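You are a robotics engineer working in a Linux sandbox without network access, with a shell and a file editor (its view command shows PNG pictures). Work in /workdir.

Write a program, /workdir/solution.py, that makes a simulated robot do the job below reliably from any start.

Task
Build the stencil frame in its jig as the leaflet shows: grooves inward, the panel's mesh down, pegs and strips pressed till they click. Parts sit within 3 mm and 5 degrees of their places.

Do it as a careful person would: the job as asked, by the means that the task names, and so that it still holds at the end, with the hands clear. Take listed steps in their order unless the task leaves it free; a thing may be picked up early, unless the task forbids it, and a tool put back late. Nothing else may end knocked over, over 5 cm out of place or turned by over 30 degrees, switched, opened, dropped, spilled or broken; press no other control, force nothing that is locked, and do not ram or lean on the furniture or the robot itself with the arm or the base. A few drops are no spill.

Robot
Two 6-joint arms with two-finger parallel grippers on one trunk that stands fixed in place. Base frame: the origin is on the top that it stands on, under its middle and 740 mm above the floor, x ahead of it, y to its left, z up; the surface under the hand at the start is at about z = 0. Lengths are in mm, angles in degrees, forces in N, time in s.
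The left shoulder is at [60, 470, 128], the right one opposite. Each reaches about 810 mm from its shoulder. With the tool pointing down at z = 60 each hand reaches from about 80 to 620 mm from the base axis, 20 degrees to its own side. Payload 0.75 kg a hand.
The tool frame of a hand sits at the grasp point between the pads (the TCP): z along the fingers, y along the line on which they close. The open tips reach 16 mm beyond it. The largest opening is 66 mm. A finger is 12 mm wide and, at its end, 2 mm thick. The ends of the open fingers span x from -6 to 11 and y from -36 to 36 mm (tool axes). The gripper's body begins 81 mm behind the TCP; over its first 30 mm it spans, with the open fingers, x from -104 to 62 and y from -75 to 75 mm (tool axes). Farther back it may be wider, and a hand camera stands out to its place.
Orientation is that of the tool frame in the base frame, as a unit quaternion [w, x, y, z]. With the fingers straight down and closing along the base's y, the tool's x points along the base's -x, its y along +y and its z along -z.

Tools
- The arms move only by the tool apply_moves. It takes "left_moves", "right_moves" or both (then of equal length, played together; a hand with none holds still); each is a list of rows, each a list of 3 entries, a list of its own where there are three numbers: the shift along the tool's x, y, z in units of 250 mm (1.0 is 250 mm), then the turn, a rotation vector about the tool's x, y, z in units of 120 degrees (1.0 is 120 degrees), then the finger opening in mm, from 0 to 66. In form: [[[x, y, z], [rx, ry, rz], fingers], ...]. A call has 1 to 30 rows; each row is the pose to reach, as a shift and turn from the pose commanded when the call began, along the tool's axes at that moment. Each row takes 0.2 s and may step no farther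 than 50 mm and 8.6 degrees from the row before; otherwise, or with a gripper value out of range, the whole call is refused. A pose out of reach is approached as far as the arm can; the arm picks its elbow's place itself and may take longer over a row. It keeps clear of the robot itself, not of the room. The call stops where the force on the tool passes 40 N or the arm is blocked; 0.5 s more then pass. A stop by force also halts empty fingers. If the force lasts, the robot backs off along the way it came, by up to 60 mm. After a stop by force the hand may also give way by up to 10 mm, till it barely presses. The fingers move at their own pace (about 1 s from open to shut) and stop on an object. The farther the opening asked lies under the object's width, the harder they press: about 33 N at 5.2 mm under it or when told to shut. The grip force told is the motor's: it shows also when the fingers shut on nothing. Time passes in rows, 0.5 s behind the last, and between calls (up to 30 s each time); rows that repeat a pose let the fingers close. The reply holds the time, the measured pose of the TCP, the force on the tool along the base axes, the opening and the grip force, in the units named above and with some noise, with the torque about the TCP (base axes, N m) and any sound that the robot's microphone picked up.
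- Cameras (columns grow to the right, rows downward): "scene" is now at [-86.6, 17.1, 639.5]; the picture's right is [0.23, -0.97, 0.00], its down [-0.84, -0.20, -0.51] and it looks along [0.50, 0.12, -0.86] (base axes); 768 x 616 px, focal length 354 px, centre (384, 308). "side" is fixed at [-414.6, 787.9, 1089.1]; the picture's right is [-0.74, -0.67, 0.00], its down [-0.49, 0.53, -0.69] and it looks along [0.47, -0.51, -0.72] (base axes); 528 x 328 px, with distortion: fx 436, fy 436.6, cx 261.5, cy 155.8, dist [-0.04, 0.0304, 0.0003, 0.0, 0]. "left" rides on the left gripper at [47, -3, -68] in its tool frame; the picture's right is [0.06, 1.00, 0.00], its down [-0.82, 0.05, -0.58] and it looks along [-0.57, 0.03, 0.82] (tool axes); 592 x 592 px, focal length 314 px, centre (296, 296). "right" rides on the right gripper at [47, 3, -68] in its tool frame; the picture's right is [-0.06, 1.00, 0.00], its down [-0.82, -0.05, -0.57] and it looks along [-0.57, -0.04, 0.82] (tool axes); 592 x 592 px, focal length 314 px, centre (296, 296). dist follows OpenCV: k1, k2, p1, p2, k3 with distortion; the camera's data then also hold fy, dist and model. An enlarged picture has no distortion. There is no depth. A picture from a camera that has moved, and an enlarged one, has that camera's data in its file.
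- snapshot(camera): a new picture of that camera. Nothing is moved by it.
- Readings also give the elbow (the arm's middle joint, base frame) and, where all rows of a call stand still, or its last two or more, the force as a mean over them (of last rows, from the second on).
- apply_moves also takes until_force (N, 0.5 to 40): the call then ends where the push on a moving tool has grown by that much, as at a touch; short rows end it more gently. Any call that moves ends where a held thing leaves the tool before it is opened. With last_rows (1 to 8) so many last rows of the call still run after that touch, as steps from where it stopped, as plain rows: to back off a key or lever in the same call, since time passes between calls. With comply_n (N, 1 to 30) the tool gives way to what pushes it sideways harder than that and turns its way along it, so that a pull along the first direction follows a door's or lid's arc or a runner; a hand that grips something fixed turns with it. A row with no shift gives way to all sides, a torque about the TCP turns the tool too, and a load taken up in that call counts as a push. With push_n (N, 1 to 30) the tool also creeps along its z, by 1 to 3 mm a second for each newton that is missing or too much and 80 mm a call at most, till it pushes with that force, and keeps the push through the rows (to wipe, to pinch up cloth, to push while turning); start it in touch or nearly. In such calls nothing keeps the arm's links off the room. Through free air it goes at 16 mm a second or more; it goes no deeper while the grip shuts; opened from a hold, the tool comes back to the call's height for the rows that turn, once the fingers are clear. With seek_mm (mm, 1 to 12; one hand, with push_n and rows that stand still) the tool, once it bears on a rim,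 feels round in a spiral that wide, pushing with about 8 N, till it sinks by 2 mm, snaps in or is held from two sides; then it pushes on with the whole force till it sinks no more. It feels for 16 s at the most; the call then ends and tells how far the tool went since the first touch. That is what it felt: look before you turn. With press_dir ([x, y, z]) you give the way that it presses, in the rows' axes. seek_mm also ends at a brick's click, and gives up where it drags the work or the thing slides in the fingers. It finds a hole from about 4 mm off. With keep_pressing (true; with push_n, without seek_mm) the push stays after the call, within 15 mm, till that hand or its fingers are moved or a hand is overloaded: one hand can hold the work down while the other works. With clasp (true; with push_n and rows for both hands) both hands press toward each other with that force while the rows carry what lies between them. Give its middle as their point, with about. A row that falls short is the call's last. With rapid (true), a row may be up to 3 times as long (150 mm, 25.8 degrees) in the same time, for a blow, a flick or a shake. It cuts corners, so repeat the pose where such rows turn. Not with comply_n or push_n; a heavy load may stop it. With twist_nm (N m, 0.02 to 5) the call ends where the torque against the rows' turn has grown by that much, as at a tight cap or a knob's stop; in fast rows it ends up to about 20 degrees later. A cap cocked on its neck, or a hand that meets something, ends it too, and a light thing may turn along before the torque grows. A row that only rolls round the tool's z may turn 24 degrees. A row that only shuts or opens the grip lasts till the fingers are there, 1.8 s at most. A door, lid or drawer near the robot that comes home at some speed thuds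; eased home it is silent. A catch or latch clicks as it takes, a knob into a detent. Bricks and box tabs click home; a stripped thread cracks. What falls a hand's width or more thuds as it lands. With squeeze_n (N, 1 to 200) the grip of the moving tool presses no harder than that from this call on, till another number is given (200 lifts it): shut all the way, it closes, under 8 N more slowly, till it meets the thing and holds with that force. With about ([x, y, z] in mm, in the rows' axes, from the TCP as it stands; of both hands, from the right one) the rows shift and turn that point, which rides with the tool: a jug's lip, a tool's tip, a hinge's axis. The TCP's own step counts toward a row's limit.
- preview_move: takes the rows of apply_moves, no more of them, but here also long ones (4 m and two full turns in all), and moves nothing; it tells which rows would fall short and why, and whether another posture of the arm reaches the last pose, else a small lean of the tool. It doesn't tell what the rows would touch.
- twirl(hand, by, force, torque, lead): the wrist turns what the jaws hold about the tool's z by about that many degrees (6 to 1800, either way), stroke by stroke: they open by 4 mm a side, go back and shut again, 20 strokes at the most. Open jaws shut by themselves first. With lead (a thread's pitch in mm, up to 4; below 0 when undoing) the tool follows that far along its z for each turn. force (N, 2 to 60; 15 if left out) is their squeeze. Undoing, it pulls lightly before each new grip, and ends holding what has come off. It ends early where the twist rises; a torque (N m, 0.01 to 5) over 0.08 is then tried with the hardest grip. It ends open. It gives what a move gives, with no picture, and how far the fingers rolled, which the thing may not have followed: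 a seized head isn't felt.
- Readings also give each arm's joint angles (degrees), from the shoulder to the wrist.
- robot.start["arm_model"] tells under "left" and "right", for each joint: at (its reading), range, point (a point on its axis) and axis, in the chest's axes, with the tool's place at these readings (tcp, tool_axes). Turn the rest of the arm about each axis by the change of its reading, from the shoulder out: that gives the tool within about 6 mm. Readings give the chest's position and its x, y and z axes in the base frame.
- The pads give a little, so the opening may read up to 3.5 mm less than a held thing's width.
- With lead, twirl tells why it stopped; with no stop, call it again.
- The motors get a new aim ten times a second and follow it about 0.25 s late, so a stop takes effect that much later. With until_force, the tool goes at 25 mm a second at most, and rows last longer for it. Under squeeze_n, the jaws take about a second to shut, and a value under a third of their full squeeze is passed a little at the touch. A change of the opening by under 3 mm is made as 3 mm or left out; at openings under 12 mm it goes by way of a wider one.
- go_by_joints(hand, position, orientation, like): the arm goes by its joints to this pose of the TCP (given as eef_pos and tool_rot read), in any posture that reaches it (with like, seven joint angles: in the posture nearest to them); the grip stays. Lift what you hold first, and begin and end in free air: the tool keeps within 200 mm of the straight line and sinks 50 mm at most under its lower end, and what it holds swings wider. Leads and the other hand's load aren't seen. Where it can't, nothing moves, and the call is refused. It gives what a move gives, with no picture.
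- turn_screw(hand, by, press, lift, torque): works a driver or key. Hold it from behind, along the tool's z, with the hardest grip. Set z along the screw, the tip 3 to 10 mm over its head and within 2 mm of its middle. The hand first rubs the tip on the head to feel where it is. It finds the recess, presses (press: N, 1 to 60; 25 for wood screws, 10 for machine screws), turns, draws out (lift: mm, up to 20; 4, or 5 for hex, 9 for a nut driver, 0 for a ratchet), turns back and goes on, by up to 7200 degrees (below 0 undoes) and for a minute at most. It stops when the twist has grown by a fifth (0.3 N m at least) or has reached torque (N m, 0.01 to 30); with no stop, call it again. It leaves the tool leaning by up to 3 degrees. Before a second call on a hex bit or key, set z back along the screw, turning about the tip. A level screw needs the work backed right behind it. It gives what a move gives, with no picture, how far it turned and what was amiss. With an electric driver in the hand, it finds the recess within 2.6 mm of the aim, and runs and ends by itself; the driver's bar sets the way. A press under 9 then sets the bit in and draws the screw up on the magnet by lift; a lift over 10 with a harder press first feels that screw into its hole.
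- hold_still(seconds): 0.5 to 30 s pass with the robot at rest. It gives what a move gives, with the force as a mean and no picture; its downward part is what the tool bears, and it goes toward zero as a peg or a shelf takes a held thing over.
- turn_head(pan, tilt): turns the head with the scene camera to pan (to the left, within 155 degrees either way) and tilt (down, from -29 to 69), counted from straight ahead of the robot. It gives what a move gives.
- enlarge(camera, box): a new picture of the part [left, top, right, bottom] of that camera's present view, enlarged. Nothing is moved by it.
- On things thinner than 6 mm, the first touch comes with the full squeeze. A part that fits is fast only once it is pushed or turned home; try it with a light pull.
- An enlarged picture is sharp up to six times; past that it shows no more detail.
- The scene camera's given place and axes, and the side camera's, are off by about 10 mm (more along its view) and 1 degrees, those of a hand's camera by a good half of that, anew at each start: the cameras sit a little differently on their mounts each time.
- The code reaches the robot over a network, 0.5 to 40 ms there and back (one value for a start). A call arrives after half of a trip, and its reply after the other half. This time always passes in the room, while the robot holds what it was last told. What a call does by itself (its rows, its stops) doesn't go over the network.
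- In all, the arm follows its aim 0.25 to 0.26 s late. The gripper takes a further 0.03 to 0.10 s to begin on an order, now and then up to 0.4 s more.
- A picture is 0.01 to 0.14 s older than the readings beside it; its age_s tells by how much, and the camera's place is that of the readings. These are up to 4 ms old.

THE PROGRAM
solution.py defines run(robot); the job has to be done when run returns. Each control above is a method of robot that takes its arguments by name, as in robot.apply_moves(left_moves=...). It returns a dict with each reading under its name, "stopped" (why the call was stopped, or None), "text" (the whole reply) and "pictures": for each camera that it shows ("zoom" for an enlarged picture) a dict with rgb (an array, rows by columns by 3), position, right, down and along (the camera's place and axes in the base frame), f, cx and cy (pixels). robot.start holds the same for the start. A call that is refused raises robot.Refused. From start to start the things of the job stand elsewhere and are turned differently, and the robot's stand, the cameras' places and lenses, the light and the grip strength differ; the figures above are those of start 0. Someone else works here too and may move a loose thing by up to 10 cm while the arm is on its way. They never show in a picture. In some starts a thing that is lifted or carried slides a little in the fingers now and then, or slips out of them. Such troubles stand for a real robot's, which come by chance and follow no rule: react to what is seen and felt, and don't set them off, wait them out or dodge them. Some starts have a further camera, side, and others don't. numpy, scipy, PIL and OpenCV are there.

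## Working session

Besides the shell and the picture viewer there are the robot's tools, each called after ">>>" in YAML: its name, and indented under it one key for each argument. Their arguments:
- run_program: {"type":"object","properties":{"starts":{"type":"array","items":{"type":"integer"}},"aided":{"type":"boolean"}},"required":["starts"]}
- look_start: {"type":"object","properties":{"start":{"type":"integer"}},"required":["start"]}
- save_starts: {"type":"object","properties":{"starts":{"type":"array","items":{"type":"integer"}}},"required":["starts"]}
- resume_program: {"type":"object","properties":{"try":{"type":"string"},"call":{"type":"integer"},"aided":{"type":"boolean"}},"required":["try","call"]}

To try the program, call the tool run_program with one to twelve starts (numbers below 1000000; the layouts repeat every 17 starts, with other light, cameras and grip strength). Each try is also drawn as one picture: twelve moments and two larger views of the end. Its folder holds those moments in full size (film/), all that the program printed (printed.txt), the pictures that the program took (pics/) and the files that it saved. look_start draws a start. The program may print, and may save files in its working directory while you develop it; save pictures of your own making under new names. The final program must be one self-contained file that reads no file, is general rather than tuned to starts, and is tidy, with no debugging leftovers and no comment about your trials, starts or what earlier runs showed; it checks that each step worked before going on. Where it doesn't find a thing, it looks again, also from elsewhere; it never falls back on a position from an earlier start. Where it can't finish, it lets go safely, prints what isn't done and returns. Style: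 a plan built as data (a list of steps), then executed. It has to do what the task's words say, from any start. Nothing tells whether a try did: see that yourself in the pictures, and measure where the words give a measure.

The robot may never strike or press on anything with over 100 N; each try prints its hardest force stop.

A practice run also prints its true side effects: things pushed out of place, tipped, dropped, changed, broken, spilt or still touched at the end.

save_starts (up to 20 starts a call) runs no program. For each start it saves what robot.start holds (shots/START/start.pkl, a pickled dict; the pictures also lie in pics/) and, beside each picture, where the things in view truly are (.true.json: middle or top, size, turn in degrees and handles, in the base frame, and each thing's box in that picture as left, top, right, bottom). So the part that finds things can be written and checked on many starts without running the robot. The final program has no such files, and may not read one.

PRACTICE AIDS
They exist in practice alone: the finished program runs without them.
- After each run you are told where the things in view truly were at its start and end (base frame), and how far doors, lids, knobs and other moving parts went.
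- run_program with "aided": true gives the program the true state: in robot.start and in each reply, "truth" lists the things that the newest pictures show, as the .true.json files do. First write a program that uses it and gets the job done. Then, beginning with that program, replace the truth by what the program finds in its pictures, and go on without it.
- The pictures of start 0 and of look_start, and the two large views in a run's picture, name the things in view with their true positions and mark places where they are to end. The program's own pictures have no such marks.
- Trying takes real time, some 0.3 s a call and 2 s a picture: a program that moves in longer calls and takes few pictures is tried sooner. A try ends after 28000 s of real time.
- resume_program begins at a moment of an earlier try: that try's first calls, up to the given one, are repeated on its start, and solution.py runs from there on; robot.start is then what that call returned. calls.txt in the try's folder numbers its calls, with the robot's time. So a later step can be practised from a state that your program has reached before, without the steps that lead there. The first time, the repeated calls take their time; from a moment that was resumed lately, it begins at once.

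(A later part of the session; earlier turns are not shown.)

```bash
cd /workdir && cat src/d_fit.py src/e_arm.py src/f_terrain.py
```

```text
# ---------------------------------------------------------------- fitting models to pictures

BOARD_COLOUR = (0.92, 1, 0.905)     # red, green and blue, in a light in which the pegs are grey


class View:
    """A picture, and the pose of its camera in the frame that things are fitted in."""

    def __init__(self, picture, camera=None, hiding=(), tint=(1, 1, 1)):
        self.rgb, self.hiding, self.maps = picture['rgb'], list(hiding), {}
        self.f, self.centre = picture['f'], np.array([picture['cx'], picture['cy']]) - 0.5
        self.size = np.array(self.rgb.shape[1::-1])
        axes = np.c_[picture['right'], picture['down'], picture['along']]
        self.told = pose(Rotation.from_matrix(axes).as_matrix(), picture['position'])
        self.camera = self.told if camera is None else camera
        self.image = cv2.GaussianBlur(self.rgb / np.float32(tint), (0, 0), 0.8)

    @property
    def scale(self):
        """About how many pixels a millimetre on the table takes."""
        return self.f * max(-self.camera[2, 2], 0.5) / max(self.camera[2, 3] - 15, 50)

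    def evidence(self, colour):
        """For each pixel, 1 where it surely shows a material, -1 where it surely doesn't."""
        if colour not in self.maps:
            self.maps[colour] = greyness(self.image, self.scale) if colour == 'black' else 2 * likeness(colour, self.image) - 1
        return self.maps[colour]

    def project(self, local):
        """Pixels of points that are given in the camera's axes."""
        return local[..., :2] / np.maximum(local[..., 2:], 1.0) * self.f + self.centre

    def pixels(self, points):
        return self.project(carry(inverse(self.camera), points))

    def on_level(self, pixels, z):
        """The points at height z that pixels show."""
        flat = (np.asarray(pixels) - self.centre) / self.f
        rays = flat @ self.camera[:3, :2].T + self.camera[:3, 2]
        return self.camera[:3, 3] + rays * (z - self.camera[2, 3]) / np.minimum(rays[..., 2:], -1e-3)

    def sample(self, pixels):
        pixels = pixels.astype(np.float32)
        return cv2.remap(self.image, pixels[..., 0], pixels[..., 1], cv2.INTER_LINEAR, borderMode=cv2.BORDER_REPLICATE)


def disc(width):
    side = max(int(width) | 1, 3)
    return cv2.getStructuringElement(cv2.MORPH_ELLIPSE, (side, side))


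def ramp(value, low, high):
    return np.clip((value - low) / (high - low), 0, 1)


def likeness(colour, rgb):
    """How well pixels match a material, from 0 to 1."""
    r, g, b = np.moveaxis(rgb, -1, 0) + 6.0
    if colour == 'blue':
        return ramp(b / r, 1.15, 1.6) * ramp(b / g, 1.02, 1.25)
    if colour == 'yellow':
        return ramp(g / b, 1.7, 2.4) * ramp(g / r, 0.68, 0.76)
    if colour == 'wood':
        return np.maximum(ramp(r / b, 1.08, 1.25) * ramp(r / g, 1.0, 1.06) * ramp(g / b, 0.95, 1.05), ramp(r, 225, 245))
    if colour == 'pink':
        return ramp(r / g, 1.5, 1.8) * ramp(b / g, 0.95, 1.15)
    if colour == 'black':
        return ramp(g, 200, 150) * ramp(np.hypot(r / g - 1, b / g - 1) - 0.13 * ramp(g, 85, 55), 0.32, 0.2)
    return np.ones_like(r)


def greyness(image, scale):
    """Evidence of the pegs' grey. Their sides mirror what they lie on, so a dark board colour tells nothing."""
    r, g, b = cv2.split(cv2.GaussianBlur(image, (0, 0), 1.0) + 2)
    u, v = r / g, b / g
    tinge, off_board = cv2.magnitude(u - 1, v - 1), cv2.magnitude(u - BOARD_COLOUR[0], v - BOARD_COLOUR[2])
    board = g[::4, ::4][off_board[::4, ::4] < 0.03]
    level = float(np.median(board)) if len(board) > 300 else 95.0
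    grey = ramp(off_board, 0.055, 0.09) * ramp(tinge, 0.22, 0.15) * ramp(g, 170, 130)
    lit = ramp(g / level, 0.5, 0.72)
    other = np.maximum(ramp(tinge + 0.16 * lit, 0.38, 0.46), ramp(off_board, 0.07, 0.04) * lit)
    return cv2.morphologyEx(grey, cv2.MORPH_OPEN, disc(min(2.5 * scale, 7))) - np.maximum(other, ramp(g, 150, 190))


class Trace:
    """The edges that a shape should show in a view, and the picture's edges near each of them."""

    def __init__(self, view, shape, seen, others, reach, most=220):
        self.view = view
        edges, eye = shape.edges, inverse(seen)[:3, 3]
        tangent, air, fill, bevel, side = edges[:, 3:6], edges[:, 6:9], edges[:, 9], edges[:, 10], edges[:, 11]
        sight = eye - edges[:, :3]
        across = np.cross(tangent, unit(sight))
        foreshort = norm(across, axis=1)
        across = unit(across)
        toward = np.cross(across, tangent)
        facing = (toward * air).sum(1)
        across *= np.where(side != 0, side, np.where((across * air).sum(1) < 0, -1, 1))[:, None]
        contour = np.abs(facing) < fill
        lean = np.clip(bevel / np.maximum(norm(sight, axis=1) * foreshort, 1e-6), 0, 0.9)[:, None]
        crest = np.where(contour[:, None], across * np.sqrt(1 - lean ** 2) + toward * lean, air)
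        point = edges[:, :3] + bevel[:, None] * crest
        local = carry(seen, point)
        pixel = view.project(local)
        ok = (contour | ((facing > fill) & (bevel * view.f < 4 * local[:, 2]))) & (foreshort > 0.3) & (local[:, 2] > 15)
        index = np.flatnonzero(ok & ((pixel > 4) & (pixel < view.size - 5)).all(1))
        each = max(len(index) / (2 * most), 1)
        index = index[np.linspace(0, len(index) - 1, min(len(index), 2 * most)).astype(int)]
        index = index[~shape.hides(point[index], eye, -0.3 - 0.2 * min(bevel.max(), 1.5))]
        for other, other_seen, margin in others:
            back = inverse(other_seen)
            there = carry(back, local[index])
            ray = unit(there - back[:3, 3])
            if len(index) and norm(np.cross(ray, other.centre - back[:3, 3]), axis=1).min() < other.radius + margin:
                index = index[~other.hides(there, back[:3, 3], margin)]
        self.expected = len(index) * each
        index = index[np.linspace(0, len(index) - 1, min(len(index), most)).astype(int)]
        self.index, self.point, self.contour = index, point[index], contour[index]
        self.count, self.trust = len(index), np.where(contour | (bevel == 0), 1, 0.3)[index]
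        if self.count:
            pixel = pixel[index]
            along = unit(view.project(carry(seen, self.point + 0.1 * tangent[index])) - pixel)
            normal = np.c_[along[:, 1], -along[:, 0]]
            outward = view.project(carry(seen, self.point + 0.1 * across[index])) - pixel
            self.normal = normal * np.sign((normal * outward).sum(1))[:, None]
            self.pixel, self.scale = pixel, view.f / norm(local[index], axis=1)
            self._search(shape.colour, along, reach)

    def _search(self, colour, along, reach):
        """Up to three edges of the picture across each sample, with their merits."""
        span = max(reach * np.median(self.scale), 3.5)
        pitch = max(1.0, span / 22)
        half = int(span / pitch) + 4
        steps = np.arange(-half, half + 1) * pitch
        grid = self.pixel[:, None] + self.normal[:, None] * steps[:, None]
        line = sum(self.view.sample(grid + along[:, None] * s) for s in (-2, 0, 2)) / 3
        slope = norm(line[:, 2:] - line[:, :-2], axis=2)
        like = likeness(colour, line)
        before, here, after = slope[:, 1:-3], slope[:, 2:-2], slope[:, 3:-1]
        inner, outer = np.maximum(like[:, :-6], like[:, 1:-5]), np.minimum(like[:, 6:], like[:, 5:-1])
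        contrast = here / (line[:, 3:-3].mean(2) + 25)
        merit = contrast ** 2 / (contrast ** 2 + 0.06 ** 2) * (0.7 + 0.3 * ramp(contrast, 0, 0.5))
        merit *= 0.03 + np.where(self.contour[:, None], inner, np.maximum(inner, outer))
        if colour in ('blue', 'yellow'):
            merit *= np.where(self.contour[:, None], 1 - 0.6 * outer, 1)
        merit *= (here >= before) & (here > after)
        best = np.argsort(-merit, axis=1)[:, :3]
        rows = np.arange(self.count)[:, None]
        fine = 0.5 * (before - after) / np.minimum(before - 2 * here + after, -1e-6)
        self.offset = steps[3:-3][best] + np.clip(fine[rows, best], -0.5, 0.5) * pitch
        self.merit = merit[rows, best]

    def moved(self, seen):
        """How far, in pixels, each sample moves across its edge if the shape is seen so."""
        return ((self.view.project(carry(seen, self.point)) - self.pixel) * self.normal).sum(1)

    def match(self, moved, spread):
        """Residual, weight and support of each sample for a tolerance in mm."""
        sigma = np.maximum(spread * self.scale, 0.6)[:, None]
        miss = self.offset - moved[:, None]
        belief = self.merit * np.exp(-0.5 * (miss / sigma) ** 2)
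        total = belief.sum(1)
        return (belief * miss).sum(1) / (total + 1e-9), self.trust * total / (total + 0.15) / sigma[:, 0] ** 2, belief.max(1)


def solve(layout, sigma, reach, finest=0.2, start=None, prior=None):
    """Finds the parameters for which the edges of some shapes lie on those of the pictures.

    layout(x) lists (view, shape, pose of the shape in the camera, others that may hide it);
    sigma is how far each parameter is expected from 0; prior(x) gives further residuals.
    Returns the parameters, their covariance and each entry's share of edges found.
    """
    sigma = np.asarray(sigma, float)
    x = np.zeros(len(sigma)) if start is None else np.array(start, float)
    probes = np.diag(np.minimum(sigma, 0.05))
    spread, normal = max(reach / 2, finest), np.diag(sigma ** -2.0)
    for last in itertools.count():
        traces = [Trace(*entry, reach=2.5 * spread) for entry in layout(x)]
        live = [i for i, t in enumerate(traces) if t.count]
        if not live:
            return x, np.diag(sigma ** 2), traces
        tried = [layout(x + d) for d in probes]
        slopes = [np.array([traces[i].moved(t[i][2]) for t in tried]).T / probes.diagonal() for i in live]
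        if prior is not None:
            rest = prior(x)
            bend = np.array([prior(x + d) - rest for d in probes]).T / probes.diagonal()
        step = np.zeros(len(x))
        for _ in range(5):
            normal, pull = np.diag(sigma ** -2.0), -(x + step) / sigma ** 2
            if prior is not None:
                normal, pull = normal + bend.T @ bend, pull - bend.T @ (rest + bend @ step)
            for i, slope in zip(live, slopes):
                miss, weight, _ = traces[i].match(slope @ step, spread)
                weight = weight * max(0.5, min(spread, 4.0))
                normal, pull = normal + slope.T @ (slope * weight[:, None]), pull + slope.T @ (weight * miss)
            step += np.linalg.solve(normal, pull)
        x = x + step
        if spread <= finest:
            break
        spread = max(spread * 0.6, finest)
    traces = [Trace(*entry, reach=1.5) for entry in layout(x)]
    return x, np.linalg.inv(normal), traces


def support(traces, spread=0.4):
    """The share of the expected edges that the pictures show."""
    found = [t.match(np.zeros(t.count), spread)[2] for t in traces if t.count]
    return float(np.concatenate(found).mean()) if found else 0.0
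# ---------------------------------------------------------------- arm kinematics

SHOULDER = np.array([60, 470, 128.])        # of the left arm; the right one is its mirror image
UPPER_ARM, UPPER_BEND = math.hypot(59.55, 300), math.degrees(math.atan2(59.55, 300))
FOREARM, HAND_LENGTH = 300.0, 199.74
JOINT_RANGE = np.array([[-120, -70, 14, -165, 14, -170], [120, 66, 168, 165, 121, 170.]])
CAMERA_MOUNT = {1: pose(turn((-28.08, -26.45, 83.6)), (45.7, -4.3, -68.65)),
                -1: pose(turn((-26.87, -28.56, 90.22)), (46.88, 3.48, -68.25))}
ERROR_SIZE = np.r_[0.5, 0.5, 0.6, 1.5, 1.5, 1.5,        # joint zeros
                   14, 14, 2, 0.2, 0.2, 1.0,            # place of the arm's foot beside the jig
                   1.5, 0.8, 1.2,                       # link lengths
                   0.4, 0.4, 0.4, 0.25, 0.25, 0.25,     # fingers on the wrist
                   4, 4, 4, 0.7, 0.7, 0.7]              # camera on the hand


def rotations(axis, angles):
    """A stack of rotations about one coordinate axis."""
    c, s = np.cos(np.radians(angles)), np.sin(np.radians(angles))
    out = np.zeros(np.shape(angles) + (3, 3))
    i, j = (axis + 1) % 3, (axis + 2) % 3
    out[..., axis, axis], out[..., i, i], out[..., j, j], out[..., i, j], out[..., j, i] = 1, c, c, -s, s
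    return out


class Arm:
    """Joint angles to tool poses and back, for stacks of them, with the given errors of build."""

    def __init__(self, side, base=ORIGIN, errors=0 * ERROR_SIZE):
        self.side, self.base, self.errors = side, base, errors
        self.zeros = errors[:6]
        self.foot = nudged(base @ pose(at=SHOULDER * (1, side, 1)), errors[6:12])
        self.stand_off, self.upper, self.fore = errors[12:15] + (0, UPPER_ARM, FOREARM)
        self.tip = nudged(pose(at=(0, 0, HAND_LENGTH)), errors[15:21])
        self.mount = nudged(CAMERA_MOUNT[side], errors[21:])

    def chain(self, q):
        """Elbow, wrist and tool pose."""
        q = np.asarray(q, float) + self.zeros
        waist = rotations(2, q[..., 0])
        elbow = waist[..., 0] * self.stand_off + (waist @ rotations(1, q[..., 1] + UPPER_BEND))[..., 2] * self.upper
        fore = waist @ rotations(1, q[..., 1] + q[..., 2])
        wrist = np.zeros(q.shape[:-1] + (4, 4))
        wrist[..., :3, :3] = fore @ rotations(2, q[..., 3]) @ rotations(1, q[..., 4]) @ rotations(2, q[..., 5])
        wrist[..., :3, 3], wrist[..., 3, 3] = elbow + fore[..., 2] * self.fore, 1
        wrist = self.foot @ wrist
        return carry(self.foot, elbow), wrist[..., :3, 3], wrist @ self.tip

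    def tool(self, q):
        return self.chain(q)[2]

    def joints(self, tool):
        """The angles with the elbow up and the wrist bent down; NaN where the arm is too short."""
        wrist = inverse(self.foot) @ tool @ inverse(self.tip)
        x, y, z = np.moveaxis(wrist[..., :3, 3], -1, 0)
        out = np.hypot(x, y) - self.stand_off
        cosine = (out ** 2 + z ** 2 - self.upper ** 2 - self.fore ** 2) / (2 * self.upper * self.fore)
        bend = np.arccos(np.where(np.abs(cosine) < 1, cosine, np.nan))
        lift = np.arctan2(out, z) - np.arctan2(self.fore * np.sin(bend), self.upper + self.fore * cosine)
        waist, lift, bend = np.degrees(np.arctan2(y, x)), np.degrees(lift), np.degrees(bend)
        w = rotations(1, -lift - bend) @ rotations(2, -waist) @ wrist[..., :3, :3]
        hand = np.degrees([np.arctan2(w[..., 1, 2], w[..., 0, 2]), np.arccos(np.clip(w[..., 2, 2], -1, 1)),
                           np.arctan2(w[..., 2, 1], -w[..., 2, 0])])
        return np.stack([waist, lift - UPPER_BEND, bend + UPPER_BEND, *hand], -1) - self.zeros

    def slopes(self, q, point=(0, 0, 0)):
        """How a point of the tool shifts and turns for a degree of each joint."""
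        tools = self.tool(q + np.vstack([np.zeros(6), 0.01 * np.eye(6)])) @ pose(at=point)
        return gap(tools[0], tools[1:]).T / 0.01

    def weight_on_joints(self, q):
        """The torque of gravity on each joint, in N m."""
        elbow, wrist, tool = self.chain(q[..., None, :] + np.vstack([np.zeros(6), 0.01 * np.eye(6)]))
        energy = 7.9 * elbow[..., 2] + 7.9 * wrist[..., 2] + 3.5 * tool[..., 2, 3]
        return (energy[..., :1] - energy[..., 1:]) / 1000 / math.radians(0.01)


def joint_room(q):
    """Degrees to the nearest joint limit; below 0 for postures that can't be taken."""
    return np.nan_to_num(np.minimum(q - JOINT_RANGE[0], JOINT_RANGE[1] - q).min(-1), nan=-99)


def calibrated(arm, sightings):
    """The arm whose errors explain best where its camera was found: joint angles, pose and covariance for each."""
    q, found = np.array([s[0] for s in sightings]), np.array([s[1] for s in sightings])
    floor = np.diag([0.25, 0.25, 0.25, 0.06, 0.06, 0.06]) ** 2
    whiten = np.array([np.linalg.inv(np.linalg.cholesky(3 * s[2] + floor)) for s in sightings])

    def misses(errors):
        tried = Arm(arm.side, arm.base, errors)
        return (whiten @ gap(tried.tool(q) @ tried.mount, found)[..., None])[..., 0]

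    errors, weight = arm.errors, np.ones(len(q))
    for _ in range(3):
        miss = misses(errors)
        slope = np.stack([(miss - misses(errors + d)) / 0.01 for d in np.diag(ERROR_SIZE) * 0.01], -1)
        for _ in range(4):
            normal = np.eye(len(errors)) + np.einsum('n,nij,nik->jk', weight, slope, slope)
            step = np.linalg.solve(normal, np.einsum('n,nij,ni->j', weight, slope, miss) - errors / ERROR_SIZE)
            weight = 1 / (1 + ((miss - slope @ step) ** 2).sum(1) / 15)
        errors = errors + step * ERROR_SIZE
    return Arm(arm.side, arm.base, errors), weight
# ---------------------------------------------------------------- what stands on the table

class Terrain:
    """The height of everything on the table, for each square millimetre of the jig's frame."""

    CORNER, CELLS = np.array([-900, -560]), np.array([1800, 980])

    def __init__(self, height=None):
        self.height = np.zeros(self.CELLS, np.float32) if height is None else height

    def _column(self, solid, at):
        """The cells under a solid, and its top over each; NaN beside it."""
        corners = carry(at, solid.corners)[:, :2] - self.CORNER
        low = np.clip(np.floor(corners.min(0)), 0, self.CELLS).astype(int)
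        high = np.clip(np.ceil(corners.max(0)), 0, self.CELLS).astype(int)
        x, y = np.ogrid[low[0]:high[0], low[1]:high[1]]
        x, y = x + self.CORNER[0] + 0.5, y + self.CORNER[1] + 0.5
        top, bottom = np.inf, -np.inf
        for a, b, c, d in solid.planes @ inverse(at):
            level = -(a * x + b * y + d) / math.copysign(max(abs(c), 1e-6), c)
            top, bottom = (np.minimum(top, level), bottom) if math.copysign(1, c) > 0 else (top, np.maximum(bottom, level))
        return self.height[low[0]:high[0], low[1]:high[1]], np.where(top >= bottom, top, np.nan)

    def plus(self, bodies):
        """This terrain with more shapes, each at its pose, on it."""
        out = Terrain(self.height.copy())
        for shape, at in bodies:
            for solid in shape.solids:
                cells, top = out._column(solid, at)
                np.fmax(cells, top, out=cells, casting='unsafe')
            for hollow in shape.hollows if at[2, 2] > 0.9 else ():
                cells, top = out._column(hollow, at)
                cells[~np.isnan(top)] = carry(at, hollow.corners)[:, 2].min()
        return out

    def grown(self, margin):
        """This terrain with everything so much wider to all sides; narrower for a margin below 0."""
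        size = 2 * abs(margin) + 1
        form = cv2.getStructuringElement(cv2.MORPH_ELLIPSE if size < 10 else cv2.MORPH_RECT, (size, size))
        return Terrain((cv2.dilate if margin > 0 else cv2.erode)(self.height, form))

    def clearance(self, points):
        """How high the nearest of some points, or of each row of points, is over the terrain."""
        x = np.clip(points[..., 0] - self.CORNER[0], 0, self.CELLS[0] - 1).astype(np.intp)
        y = np.clip(points[..., 1] - self.CORNER[1], 0, self.CELLS[1] - 1).astype(np.intp)
        return (points[..., 2] - self.height[x, y]).min(-1)

    def dropped(self, shape, at, way, reach=45):
        """The pose nearest to a given one, along a way, at which a shape comes to lie on the terrain."""
        steps = np.arange(-reach, reach, 0.5 if reach < 20 else 1.0)
        touching = self.clearance(carry(at, shape.skin(5)) + steps[:, None, None] * way) < 0
        landings = steps[1:][touching[1:] & ~touching[:-1]]
        return shifted(at, way * min(landings, key=abs, default=0))
```

```bash
cd /workdir && cat src/g_hand.py src/h_survey.py
```

```text
# ---------------------------------------------------------------- driving one arm

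SAG = np.array([0, 0.21, 0.12, 0.65, 0.5, 0])               # degrees for each N m of the arm's weight
STICKING = np.array([0.18, 0.62, 0.58, 0.2, 0.3, 0.27])     # degrees that a joint trails its command
SCATTER = np.array([0.1, 0.14, 0.2, 0.15, 0.18, 0.18])      # how exactly a joint goes where it is sent
STIFFNESS = np.array([3.3, 3.3, 4.1, 1.5, 1.5, 0.8])        # N m for each degree
JOINT_SETS = np.array(list(itertools.product((False, True), repeat=6)))[1:]
WIDE = 66.0


class Trouble(Exception):
    """A step did not go as planned."""


class Hand:
    """One arm: keeps track of its command, and makes up for the sag and friction of its joints."""

    def __init__(self, robot, name):
        self.robot, self.name = robot, name
        self.side = 1 if name == 'left' else -1
        self.signs = np.array([-1, 1, 1, -1, 1, -1]) if name == 'left' else np.ones(6)
        self.nominal = self.arm = Arm(self.side)
        self.learnt = np.zeros((2, 6))
        self.sightings, self.tint = [], np.ones(3)
        self.held, self.grip = None, ORIGIN         # the part in the fingers, and the tool's pose in that part's frame
        self.width = 0                              # the opening at which it was gripped
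        self.clicked = False
        self.read(robot.start)
        self.asked = WIDE if self.opening > 60 else float(self.opening)
        self.command, self.sure = self.nominal.tool(self.q), False

    def read(self, reply):
        """Takes the joint angles that agree best with all readings."""
        self.reply = reply
        q = np.delete(reply[self.name + '_joint angles'], 2) * self.signs
        told = pose(Rotation.from_quat(np.roll(reply[self.name + '_tool_rot'], -1)).as_matrix(), reply[self.name + '_eef_pos'])
        trust = np.array([1, 1, 1, 1.2, 1.2, 1.2])
        rows = np.vstack([self.nominal.slopes(q) * trust[:, None], 1.6 * np.eye(6)])
        self.q = q + np.linalg.lstsq(rows, np.r_[gap(self.nominal.tool(q), told) * trust, np.zeros(6)], rcond=None)[0]
        self.opening = reply[self.name + '_grip_width']
        self.clicked |= any(word in str(reply.get('heard')) for word in ('snap', 'click'))

    @property
    def tool(self):
        return self.arm.tool(self.q)

    def gripper(self):
        """The shapes of the gripper, each with its pose."""
        return [(fingers_at(round(self.opening * 2) * 5), self.tool), (PALM, self.tool)]

    def picture(self, zoom=1):
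        """A view from the hand's camera, at the place where the arm's model puts it."""
        if zoom == 1:
            picture = self.robot.snapshot(camera=self.name)['pictures'][self.name]
            self.picture_size = np.array(picture['rgb'].shape[1::-1])
        else:
            box = np.outer((1 - 1 / zoom, 1 + 1 / zoom), self.picture_size / 2).astype(int)
            picture = self.robot.enlarge(camera=self.name, box=box.ravel().tolist())['pictures']['zoom']
        view = View(picture, tint=self.tint)
        self.q = self.nominal.joints(view.told @ inverse(self.nominal.mount))
        view.camera = self.tool @ self.arm.mount
        view.hiding = [(self.gripper()[0][0], inverse(self.arm.mount), 1.5)]
        return view

    def trail(self, q, way):
        """How far the joints end from their command after going up (1), down (-1) or nowhere (0)."""
        weight = self.nominal.weight_on_joints(q)
        sticking = STICKING + np.abs(weight) * (0, 0.087, 0, 0.1, 0.1, 0)
        return SAG * weight - way * sticking + (self.learnt[0] * (1 - way) + self.learnt[1] * (1 + way)) / 2

    def learn(self, goal, way, gain):
        miss = np.clip(self.q - goal, -1, 1)
        self.learnt += gain * miss * [way < 0, way > 0]

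    def anchor(self, q):
        """Goes to a posture in free air by a call that leaves no doubt about the command."""
        command = self.nominal.tool(q)
        self.read(self.robot.go_by_joints(hand=self.name, position=command[:3, 3].tolist(),
                                          orientation=np.roll(Rotation.from_matrix(command[:3, :3]).as_quat(), 1).tolist(),
                                          like=np.insert(q * self.signs, 2, 0).tolist()))
        self.command, self.sure = command, not self.reply['stopped']

    def make_sure(self):
        if not self.sure:
            self.anchor(self.q - self.trail(self.q, 0))

    def send(self, commands):
        """Plays commanded joint angles, one set a row. Tells whether they ran to their end."""
        poses = [self.command]
        for goal in self.nominal.tool(np.array(commands)):
            step = gap(poses[-1], goal)
            count = math.ceil(max(norm(step[:3]) / 48, norm(step[3:]) / 8.2, 1))
            poses += [nudged(poses[-1], step * (i + 1) / count) for i in range(count)]
        for first in range(1, len(poses), 21):
            batch = np.array(poses[first:first + 21])
            rows = [[(s[:3, 3] / 250).tolist(), (turn_vec(s[:3, :3]) / 120).tolist(), self.asked]
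                    for s in inverse(self.command) @ batch]
            self.read(self.robot.apply_moves(**{self.name + '_moves': rows}))
            self.command = batch[-1]
            if self.reply['stopped']:
                self.command, self.sure = self.nominal.tool(self.q - self.trail(self.q, 0)), False
            if self.held and abs(self.opening - self.width) > 4:
                raise Trouble(f'the {self.held.kind} has slipped in the fingers')
            if self.reply['stopped']:
                return False
        return True

    def follow(self, path, rest=0):
        """Takes the joints through the postures of a path, one a row."""
        path = np.array(path)
        moves = np.diff(np.vstack([self.q, path]), axis=0)
        ways = np.sign(moves) * (np.abs(np.cumsum(moves[::-1], 0)[::-1]) + np.abs(np.cumsum(moves, 0)) > 0.2)
        commands = path - self.trail(path, ways)
        done = self.send(list(commands) + [commands[-1]] * rest)
        if done and np.abs(self.q - path[-1]).max() < 1.5:
            self.learn(path[-1], ways[-1], 0.3)
        return done

    def line(self, goal, step=25):
        """The postures along the straight way to a pose of the tool, slowing toward its end."""
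        way = gap(self.tool, goal)
        count = math.ceil(max(norm(way[:3]) / step, norm(way[3:]) / 5, 1)) + 1
        shares = np.minimum((np.arange(count) + 1) / (count - 0.7), 1)
        return self.arm.joints(np.array([nudged(self.tool, way * share) for share in shares]))

    def slide(self, goal, step=25, rest=0):
        path = self.line(goal, step)
        if joint_room(path).min() < -5:
            raise Trouble(f'the {self.name} arm cannot go that way')
        return self.follow(path, rest)

    def creep(self, command, rows):
        """Changes the commanded joint angles evenly over some rows."""
        start = self.nominal.joints(self.command)
        return self.send([start + (command - start) * min(i / rows, 1) for i in range(1, rows + 2)])

    def ease(self, step, rows):
        """Turns some joints slowly by a step, and leaves the others where they stick."""
        goal = self.q + step - self.trail(self.q + step, np.sign(step))
        return self.creep(np.where(step != 0, goal, self.nominal.joints(self.command)), rows)

    def bear_down(self, tool, point, forces, lowest):
        """Pushes a point of the tool down, ever harder, till it clicks or is low enough. Gives the height reached."""
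        for force in forces:
            astray = carry(self.tool, point) - carry(tool, point)
            aim = self.arm.joints(shifted(tool, np.r_[astray[:2] / 2, min(astray[2], 0)]))
            bend = -np.degrees(self.arm.slopes(aim, point)[2]) / 1000 * force / STIFFNESS
            before = carry(self.tool, point)[2]
            went = self.creep(aim + bend - self.trail(aim, np.clip(bend / 0.2, -1, 1)), 3)
            say('    push', self.name, force, carry(self.tool, point) - (*carry(tool, point)[:2], lowest), self.reply[self.name + '_ft_force'], self.clicked)
            if not went:
                return before
            if self.clicked or carry(self.tool, point)[2] < lowest:
                break
        reached = carry(self.tool, point)[2]
        self.creep(self.q - self.trail(self.q, 0), 2)
        return reached

    def set_fingers(self, opening, rest=0):
        self.asked = float(np.clip(opening, 0, WIDE))
        return self.send([self.nominal.joints(self.command)] * (1 + rest))

    def settle(self, goal, point, slack, tries=10):
        """Brings a point of the tool to its goal by the fewest and finest joints. Gives what is left, in slacks."""
        for attempt in range(tries + 1):
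            miss = gap(self.tool @ pose(at=point), goal @ pose(at=point)) / slack
            left = max(norm(miss[:2]), np.abs(miss[2:]).max())
            if left < 1 + 0.1 * attempt or attempt == tries:
                return left
            slopes = self.arm.slopes(self.q, point) / np.array(slack)[:, None]
            best = math.inf, np.zeros(6)
            for used in JOINT_SETS:
                step = np.zeros(6)
                step[used] = np.linalg.lstsq(slopes[:, used], miss, rcond=None)[0]
                cost = norm(miss - slopes @ step) ** 2 + 0.4 * norm(slopes * SCATTER * used) ** 2
                if cost < best[0] and np.abs(step).max() < 4:
                    best = cost, step
            aim, way = self.q + best[1], np.sign(best[1])
            if not self.send([aim - self.trail(aim, way)] * 3):
                return math.inf
            self.learn(aim, way, 0.5)
# ---------------------------------------------------------------- finding the station

def stitched(tiles):
    """One picture out of enlarged parts of the same view."""
    f = tiles[0]['f']
    starts = [-np.array([t['cx'], t['cy']]) * f / t['f'] for t in tiles]
    low = np.floor(np.min(starts, 0))
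    size = np.ceil(np.max([s + np.array(t['rgb'].shape[1::-1]) * f / t['f'] for s, t in zip(starts, tiles)], 0) - low)
    rgb = np.zeros((int(size[1]), int(size[0]), 3), np.uint8)
    for start, tile in zip(starts, tiles):
        scale = f / tile['f']
        shift = start - low + (scale - 1) / 2
        warp = np.array([[scale, 0, shift[0]], [0, scale, shift[1]]])
        cv2.warpAffine(tile['rgb'], warp, rgb.shape[1::-1], rgb, cv2.INTER_LINEAR, cv2.BORDER_TRANSPARENT)
    axes = {key: np.mean([t[key] for t in tiles], 0) for key in ('position', 'right', 'down', 'along')}
    return dict(axes, rgb=rgb, f=f, cx=-low[0], cy=-low[1])


def blobs(mask, least):
    """The pixels, as columns and rows, of each patch of a mask that has at least so many."""
    count, labels, stats, _ = cv2.connectedComponentsWithStats(mask.astype(np.uint8))
    for i in range(1, count):
        x, y, w, h, area = stats[i]
        if area >= least:
            yield np.argwhere(labels[y:y + h, x:x + w] == i)[:, ::-1] + (x, y)


def fit_camera(view, others, reach, sigma=(20, 20, 20, 3, 3, 3)):
    """The camera's pose in the jig's frame, its covariance and the traces, from the station's edges."""
    def layout(x):
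        back = inverse(nudged(view.camera, x))
        around = [(shape, back @ at, 1.5) for shape, at in others] + view.hiding
        return [(view, shape, back, around + [(s, back, 0.5) for s in STATION[:3] if s is not shape]) for shape in STATION]
    x, covariance, traces = solve(layout, sigma, reach)
    return nudged(view.camera, x), covariance, traces


def aimed(view):
    """The view's camera, turned so that the jig's corners fall on the yellow in its picture."""
    pixels = view.pixels(CORNERS.skin(4)[CORNERS.skin(4)[:, 2] > 31])
    yellow = cv2.copyMakeBorder(cv2.GaussianBlur(np.maximum(view.evidence('yellow'), 0), (0, 0), 3), 1, 1, 1, 1, cv2.BORDER_CONSTANT)
    shifts = np.array(list(itertools.product(range(-75, 76, 3), repeat=2)))
    column, row = np.moveaxis(np.clip(pixels + shifts[:, None] + 1, 0, view.size + 1).astype(int), -1, 0)
    right, down = shifts[yellow[row, column].sum(1).argmax()] * 180 / math.pi / view.f
    return view.camera @ pose(turn((down, -right, 0)))


def find_station(picture):
    """The poses of the robot's base and of the picture's camera in the jig's frame, or None."""
    view = View(picture)
    patches = [view.on_level(p, 30) for p in blobs(view.evidence('yellow') > 0, (view.f / 70) ** 2)]
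    spots = np.array([p.mean(0) for p in patches if 30 < np.ptp(p, axis=0).max() < 90]).reshape(-1, 3)
    wanted = np.array([(x * 128, y * 101, 30) for x in (1, -1) for y in (1, -1)])
    guesses = []
    for a, b in itertools.permutations(spots, 2):
        if abs(norm(a - b) - 2 * math.hypot(128, 101)) < 25:
            yaw = math.degrees(math.atan2(*(a - b)[1::-1]) - math.atan2(101, 128))
            jig = pose(rot_z(yaw), (a + b) / 2 * (1, 1, 0))
            if norm(carry(jig, wanted)[:, None] - spots, axis=2).min(1).max() < 20:
                view.camera = inverse(jig) @ view.told
                camera, _, traces = fit_camera(view, [], 10)
                guesses.append((support(traces, 1.0), camera))
    score, camera = max(guesses, key=lambda g: g[0], default=(0, None))
    if score < 0.3:
        return None
    heading = turn_vec(camera[:3, :3] @ view.told[:3, :3].T)[2]
    aim = view.told[:3, 3] + view.told[:3, 2] * 300
    return pose(rot_z(heading), (camera[:3, 3] + camera[:3, 2] * 300 - rot_z(heading) @ aim) * (1, 1, 0)), camera


def colour_cast(views):
    """The factors on red, green and blue by which a camera's pictures of the board differ from its colour."""
    spots = np.array([(x, y, BOARD_TOP) for x in range(-430, 431, 10) for y in range(-155, 156, 10) if max(abs(x) - 30, abs(y)) > 135])
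    seen = []
    for view in views:
        pixels = view.pixels(spots)
        column, row = pixels[((pixels > 0) & (pixels < view.size - 1)).all(1)].astype(int).T
        seen.append(view.rgb[row, column] + 1.0)
    seen = np.vstack(seen)
    ratios = seen / seen[:, 1:2] / BOARD_COLOUR
    ratios = ratios[(np.abs(ratios - 1) < 0.2).all(1) & (seen[:, 1] > 45)]
    cast = np.median(ratios, axis=0) if len(ratios) else np.ones(3)
    close = (np.abs(ratios - cast) < 0.05).all(1)
    return ratios[close].mean(0) if close.any() else cast
```

```bash
cd /workdir && cat src/i_find.py src/j_room.py
```

```text
# ---------------------------------------------------------------- finding the parts

KIT = {'long bar': 2, 'short bar': 2, 'peg': 4, 'panel': 1, 'strip': 6}
RESTING = {'long bar': [rot_x(a) for a in (0, 90, 180, 270)],       # the ways in which a part can lie
           'short bar': [rot_x(a) for a in (0, 90, 180, 270)],
           'panel': [np.eye(3)],
           'strip': [rot_x(a) for a in (0, 40, -40, 90, -90, 180)],
           'peg': [rot_y(a) for a in (92, 73, 106, 0, 180)]}
SURE = {'long bar': 0.5, 'short bar': 0.5, 'panel': 0.4, 'strip': 0.3, 'peg': 0.25}     # least score of a true find
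SMALL = ('peg', 'strip')
ORDER = list(KIT)


class Part:
    """A part of the kit, and how well it was seen."""

    def __init__(self, kind, at, score=0.0, edges=0):
        self.kind, self.shape, self.pose = kind, SHAPES[kind], at
        self.score, self.edges = score, edges
        self.place = None       # the number of its place in the frame, once it is in it
        self.home = False       # whether it has clicked
        self.tries = 0          # how often it was seated or pressed in vain

    @property
    def body(self):
        return self.shape, self.pose

    def overlaps(self, other):
        inside = other.shape.distance(carry(inverse(other.pose) @ self.pose, self.shape.skin(5))) < 1
        return inside.mean() > 0.3 or norm(self.pose[:3, 3] - other.pose[:3, 3]) < 9

    def touches(self, other, margin):
        return any(a.shape.distance(carry(inverse(a.pose) @ b.pose, b.shape.skin(5))).min() < margin
                   for a, b in ((self, other), (other, self)))


def around(point, bodies, reach):
    return [(shape, at) for shape, at in bodies if shape.distance(carry(inverse(at), [point]))[0] < reach]


def fit_pose(shape, guess, views, bodies, reach, sigma=(10, 10, 10, 8, 8, 15), ground=None):
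    """The pose of a shape that fits the views best, and its traces. With a ground, it is brought to rest on that."""
    near = around(guess[:3, 3], bodies, shape.radius + 40)
    backs = [inverse(view.camera) for view in views]
    hiding = [[(s, back @ at, 0.5) for s, at in near] + view.hiding for view, back in zip(views, backs)]
    way = unit(guess[:3, 3] - views[-1].camera[:3, 3])

    def fitted(start, span, slack):
        x, _, traces = solve(lambda x: [(v, shape, b @ nudged(start, x), h) for v, b, h in zip(views, backs, hiding)],
                             sigma, span, prior=lambda x: np.array([x[:3] @ way / slack]))
        return nudged(start, x), traces

    if ground is None:
        return fitted(guess, reach, math.inf)
    at, traces = fitted(ground.dropped(shape, guess, way), reach, 2.0)
    landed = ground.dropped(shape, at, way, 15)
    return fitted(landed, 1.0, 1.0) if norm(landed - at) > 0.8 else (at, traces)


def outline_mask(view, shape, at, low, size):
    """The pixels that a shape covers in a window of a view."""
    mask = np.zeros(size[::-1], np.uint8)
    seen = inverse(view.camera) @ at
    for solid in shape.solids:
        local = carry(seen, solid.corners)
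        if local[:, 2].max() > 5:
            pixels = np.clip(view.project(local) - low, -8000, 8000)
            cv2.fillConvexPoly(mask, cv2.convexHull((pixels * 8).round().astype(np.int32)), 1, shift=3)
    return mask > 0


class Patch:
    """The evidence for a small part in a window of a view, less what other things explain or may hide."""

    def __init__(self, view, kind, point, radius, bodies):
        self.view, self.shape = view, SHAPES[kind]
        middle, half = view.pixels(point), radius * view.f / norm(point - view.camera[:3, 3]) * 1.3
        self.low, self.size = (middle - half).astype(int), np.array([int(2 * half)] * 2)
        move = np.c_[np.eye(2), -self.low]
        self.map = cv2.warpAffine(view.evidence(self.shape.colour), move, tuple(self.size.tolist()), flags=cv2.INTER_NEAREST)
        for shape, at in around(point, bodies, radius + 40) + [(s, view.camera @ seen) for s, seen, _ in view.hiding]:
            mask = outline_mask(view, shape, at, self.low, self.size)
            if shape.colour in (self.shape.colour, None):
                self.map[cv2.dilate(mask.astype(np.uint8), disc(5)) > 0] = 0
            else:
                self.map[mask & (self.map < 0)] *= 0.3

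    def agreement(self, at):
        """From 0 to 1, how well the part's outline at a pose agrees with the evidence."""
        own = outline_mask(self.view, self.shape, at, self.low, self.size)
        ring = cv2.dilate(own.astype(np.uint8), np.ones((self.size[0] // 12 | 1,) * 2, np.uint8)) > own
        wrong = np.maximum(-self.map[own], 0).sum() + np.maximum(self.map[ring], 0).sum()
        right = np.maximum(self.map[own], 0).sum()
        return (right + 10) / (right + wrong + 10)

    def best_place(self, at):
        """The evidence under the outline where it fits best, and the part's pose there."""
        own = outline_mask(self.view, self.shape, at, self.low, self.size).astype(np.uint8)
        x, y, w, h = cv2.boundingRect(own)
        if w * h == 0:
            return 0, at
        _, value, _, corner = cv2.minMaxLoc(cv2.matchTemplate(self.map, np.float32(own[y:y + h, x:x + w]), cv2.TM_CCORR))
        return value, pose(at[:3, :3], self.view.on_level(self.view.pixels(at[:3, 3]) + corner - (x, y), at[2, 3]))


def oddness(kind, at):
    """Degrees from the nearest way in which the part could lie on a level top."""
    if kind == 'peg':
        return min(abs(angle_between(at[2, :3], UP) - angle_between(lie[2], UP)) for lie in RESTING[kind])
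    return min(angle_between(at[2, :3], lie[2]) for lie in RESTING[kind])


def rated(kind, guess, views, bodies, reach, ground=None, **how):
    """The part that fits the views best near a guess, with a score from 0 to 1."""
    at, traces = fit_pose(SHAPES[kind], guess, views, bodies, reach, ground=ground, **how)
    counts = [t.count for t in traces]
    score = support(traces, 0.4) * min(1, sum(counts) / 35)
    if kind in SMALL and sum(counts):
        patches = [Patch(view, kind, at[:3, 3], SHAPES[kind].radius, bodies) for view, n in zip(views, counts) if n]
        score *= np.average([p.agreement(at) for p in patches], weights=[n for n in counts if n])
    return Part(kind, at, score, sum(t.expected for t in traces))


def long_axis(points):
    """Middle, direction in degrees, length and width of the narrowest box round some points on a level."""
    middle, (a, b), angle = cv2.minAreaRect(points[:, :2].astype(np.float32))
    return np.r_[middle, points[0, 2]], angle + (0 if a > b else 90), max(a, b), min(a, b)


def outline_guesses(view, kind, point, bodies):
    """For each way of lying, the poses near a point at which a small part's outline covers its colour best."""
    shape = SHAPES[kind]
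    patch = Patch(view, kind, point, 1.6 * shape.radius, bodies)
    guesses, yaws = [], range(0, 360, 15) if kind == 'peg' else range(0, 180, 6)
    for lie in RESTING[kind]:
        tried = [patch.best_place(pose(rot_z(yaw) @ lie, point)) for yaw in (yaws if kind != 'peg' or abs(lie[2, 2]) < 0.9 else [0])]
        tried.sort(key=lambda t: -t[0])
        if kind == 'strip':
            yaw = math.degrees(math.atan2(tried[0][1][1, 0], tried[0][1][0, 0]))
            yaws = yaw + np.arange(-9, 10, 3)
        guesses += [tried[0]] + [t for t in tried if kind == 'peg' and t[1][:3, 2] @ tried[0][1][:3, 2] < 0.8][:1]
    most = max(value for value, _ in guesses)
    return [at for value, at in guesses if value > max(0.5 * most, 15 * view.scale ** 2)]


def small_guesses(view, kind, free, bodies):
    mask = ((view.evidence(SHAPES[kind].colour) > 0.5) & free).astype(np.uint8)
    mask = cv2.morphologyEx(mask, cv2.MORPH_CLOSE, disc(4 * view.scale))
    for patch in blobs(mask, SHAPES[kind].radius ** 2 / 10 * view.scale ** 2):
        points = view.on_level(patch, 15)
        if np.ptp(points, axis=0).max() < 6 * SHAPES[kind].radius and on_table(points.mean(0)) and np.ptp(points, axis=0)[:2].min() > 4:
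            yield outline_guesses(view, kind, points.mean(0), bodies)


def panel_guesses(view, kind, free, bodies):
    mask = cv2.morphologyEx(((view.evidence('pink') > 0) & free).astype(np.uint8), cv2.MORPH_CLOSE, disc(4 * view.scale))
    for patch in blobs(mask, 5000 * view.scale ** 2):
        middle, yaw, _, _ = long_axis(view.on_level(patch[::5], 27))
        yield [pose(rot_z(yaw), middle) @ pose(at=(x, y, -8)) for x in (-6, 0, 6) for y in (-6, 0, 6)]


def bar_guesses(view, kind, free, bodies):
    red = view.image[..., 0]
    mask = (red < 0.75 * cv2.morphologyEx(red, cv2.MORPH_CLOSE, disc(10 * view.scale))) & (view.evidence('wood') > 0) & free
    for patch in blobs(mask, 120 * view.scale ** 2):
        middle, yaw, length, width = long_axis(view.on_level(patch, 25))
        if 50 < length < 72 and width < 11:
            yield [pose(rot_z(yaw + flip), middle) @ pose(at=(x, -SLOT_Y, -10))
                   for flip in (0, 180) for x in ((-45, 45) if kind == 'long bar' else (0,))]


GUESSES = {'long bar': bar_guesses, 'short bar': bar_guesses, 'panel': panel_guesses, 'strip': small_guesses, 'peg': small_guesses}


def on_table(point):
    return abs(point[0]) < 760 and -335 < point[1] < 375


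def best_of(kind, guesses, views, bodies, ground):
    """The best fit that any of some guesses leads to; fits that could lie so by themselves come first."""
    fits = [rated(kind, guess, views, bodies, 2.5 if kind in SMALL else 6, ground) for guess in guesses]
    return max(fits, key=lambda p: p.score * p.edges ** 0.3 * (1 - 0.3 * ramp(oddness(kind, p.pose), 4, 20)),
               default=Part(kind, ORIGIN))


def search(view, kinds, known, ground, scenery, phantoms=()):
    """Parts of some kinds that a view shows besides the known ones, but not where two phantoms were seen."""
    found = []

    def lacking(kind):
        return sum(p.kind == kind for p in known + found) < KIT[kind]

    for _ in range(3):
        bodies, before, fits = scenery + [p.body for p in known + found], len(found), []
        for kind in filter(lacking, kinds):
            taken = [outline_mask(view, s, at, 0, view.size) for s, at in bodies if s.colour in (SHAPES[kind].colour, None)]
            free = cv2.erode(np.uint8(~np.any(taken, axis=0)), disc(4 * view.scale)) > 0
            fits += [best_of(kind, guesses, [view], bodies, ground) for guesses in GUESSES[kind](view, kind, free, bodies)]
        for part in sorted(fits, key=lambda p: -p.score):
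            if (part.score > SURE[part.kind] and lacking(part.kind) and not any(part.overlaps(p) for p in known + found)
                    and sum(p.kind == part.kind and part.overlaps(p) for p in phantoms) < 2):
                found.append(part)
        if len(found) == before:
            break
    return found
# ---------------------------------------------------------------- keeping clear

FINGER = make_fingers(0).skin(3)
FINGER = np.vstack([FINGER[FINGER[:, 2] > -12], make_fingers(0).skin(9)])
FINGER = FINGER[FINGER[:, 1] >= 0]
PALM_SKIN = PALM.skin(22)
ARM_RADIUS = 45


def finger_points(opening):
    one = FINGER + (0, opening / 2, 0)
    return np.vstack([one, one * (1, -1, 1)])


def apart(tools, opening, bodies):
    """How far the fingers and the palm, at each of some tool poses, stay from some bodies."""
    out = np.full((2, len(tools)), np.inf)
    for shape, at in bodies:
        local = inverse(at) @ tools
        near = np.flatnonzero(norm(local[:, :3, 3] - shape.centre, axis=1) < shape.radius + 260)
        for row, points in zip(out, (finger_points(opening), PALM_SKIN)):
            if len(near):
                distance = shape.distance(carry(local[near], points).reshape(-1, 3)).reshape(len(near), -1).min(1)
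                row[near] = np.minimum(row[near], distance)
    return out


class Room:
    """The terrain with the margins that the parts of an arm keep from it."""

    def __init__(self, terrain):
        self.terrain = terrain

    @functools.lru_cache(maxsize=8)
    def wider(self, margin):
        return self.terrain.grown(margin)

    def for_fingers(self, tools, opening, margin):
        return self.wider(margin).clearance(carry(tools, finger_points(opening)))

    def for_arm(self, arm, postures):
        """The height that is to spare under the palm and the forearm, for each posture."""
        elbow, wrist, tools = arm.chain(postures)
        forearm = wrist[:, None] + (elbow - wrist)[:, None] * np.linspace(0, 0.8, 5)[:, None]
        return np.minimum(self.wider(12).clearance(carry(tools, PALM_SKIN)),
                          self.wider(ARM_RADIUS).clearance(forearm) - ARM_RADIUS)

    def for_travel(self, hand, postures, bodies=()):
        """The room that a hand and its load have at each posture, over the terrain and beside some bodies."""
        tools = hand.arm.tool(postures)
        opening = max(hand.opening, hand.asked)
        room = np.minimum(self.for_fingers(tools, opening, 12), self.for_arm(hand.arm, postures))
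        room = np.minimum(room, apart(tools, opening, bodies).min(0))
        if hand.held:
            load = carry(tools @ inverse(hand.grip), hand.held.shape.skin(10))
            room = np.minimum(room, self.wider(12).clearance(load))
            for shape, at in bodies:
                room = np.minimum(room, shape.distance(carry(inverse(at), load.reshape(-1, 3))).reshape(len(load), -1).min(1))
        return room


def rows_through(arm, postures, pace=1.0):
    """Rows along straight ways, in joint angles, from posture to posture; gentle at both ends."""
    postures = np.array(postures)
    fine = np.vstack([np.linspace(a, b, 25)[:-1] for a, b in zip(postures, postures[1:])] + [postures[-1:]])
    tools = arm.tool(fine)
    steps = gap(tools[:-1], tools[1:])
    cost = np.max([norm(steps[:, :3], axis=1) / 40, norm(steps[:, 3:], axis=1) / 7, np.abs(np.diff(fine, axis=0)).max(1) / 12], 0)
    length = np.r_[0, np.cumsum(cost / pace + 1e-9)]
    pitch = np.r_[0.5, np.ones(max(math.ceil(length[-1] - 1.3), 0)), 0.55, 0.25]
    marks = np.cumsum(pitch) / pitch.sum() * length[-1]
    return np.array([np.interp(marks, length, joint) for joint in fine.T]).T


def raised(arm, q, height, drawn_in):
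    """A posture whose tool is higher and nearer to the shoulder; by the shoulder alone if need be."""
    tool = arm.tool(q)
    straight = arm.joints(shifted(tool, height * UP + drawn_in * unit((arm.foot - tool)[:3, 3] * (1, 1, 0))))
    if joint_room(straight) > 2 and np.abs(straight - q).max() < 70:
        return straight
    return np.maximum(q - (0, height / 7, 0, 0, 0, 0), np.minimum(q, JOINT_RANGE[0]))


def route(hand, goal, room, bodies, detours, least_lift):
    """Rows that take a hand to a posture clear of everything, or None."""
    ends = np.minimum(room.for_travel(hand, np.array([hand.q, goal]), bodies) - 3, 8)
    lifts = [lift for lift in ((0, 0), (35, 0), (70, 0), (40, 60), (120, 0), (90, 120), (190, 0), (190, 120)) if lift[0] >= least_lift]
    for via, lift in itertools.product([[]] + [[q] for q in detours], lifts):
        postures = [hand.q] + [raised(hand.arm, q, *lift) for q in [hand.q] + via + [goal]] + [goal]
        checked = rows_through(hand.arm, postures, 0.4)
        points = hand.arm.tool(np.vstack([hand.q, checked]))[:, :3, 3]
        wanted = np.minimum(ends[0] + norm(points[1:] - points[0], axis=1) / 6, ends[1] + norm(points[1:] - points[-1], axis=1) / 6)
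        if (room.for_travel(hand, checked, bodies) >= np.minimum(wanted, 25)).all():
            return rows_through(hand.arm, postures, 0.8 if hand.held else 1)
    return None
```

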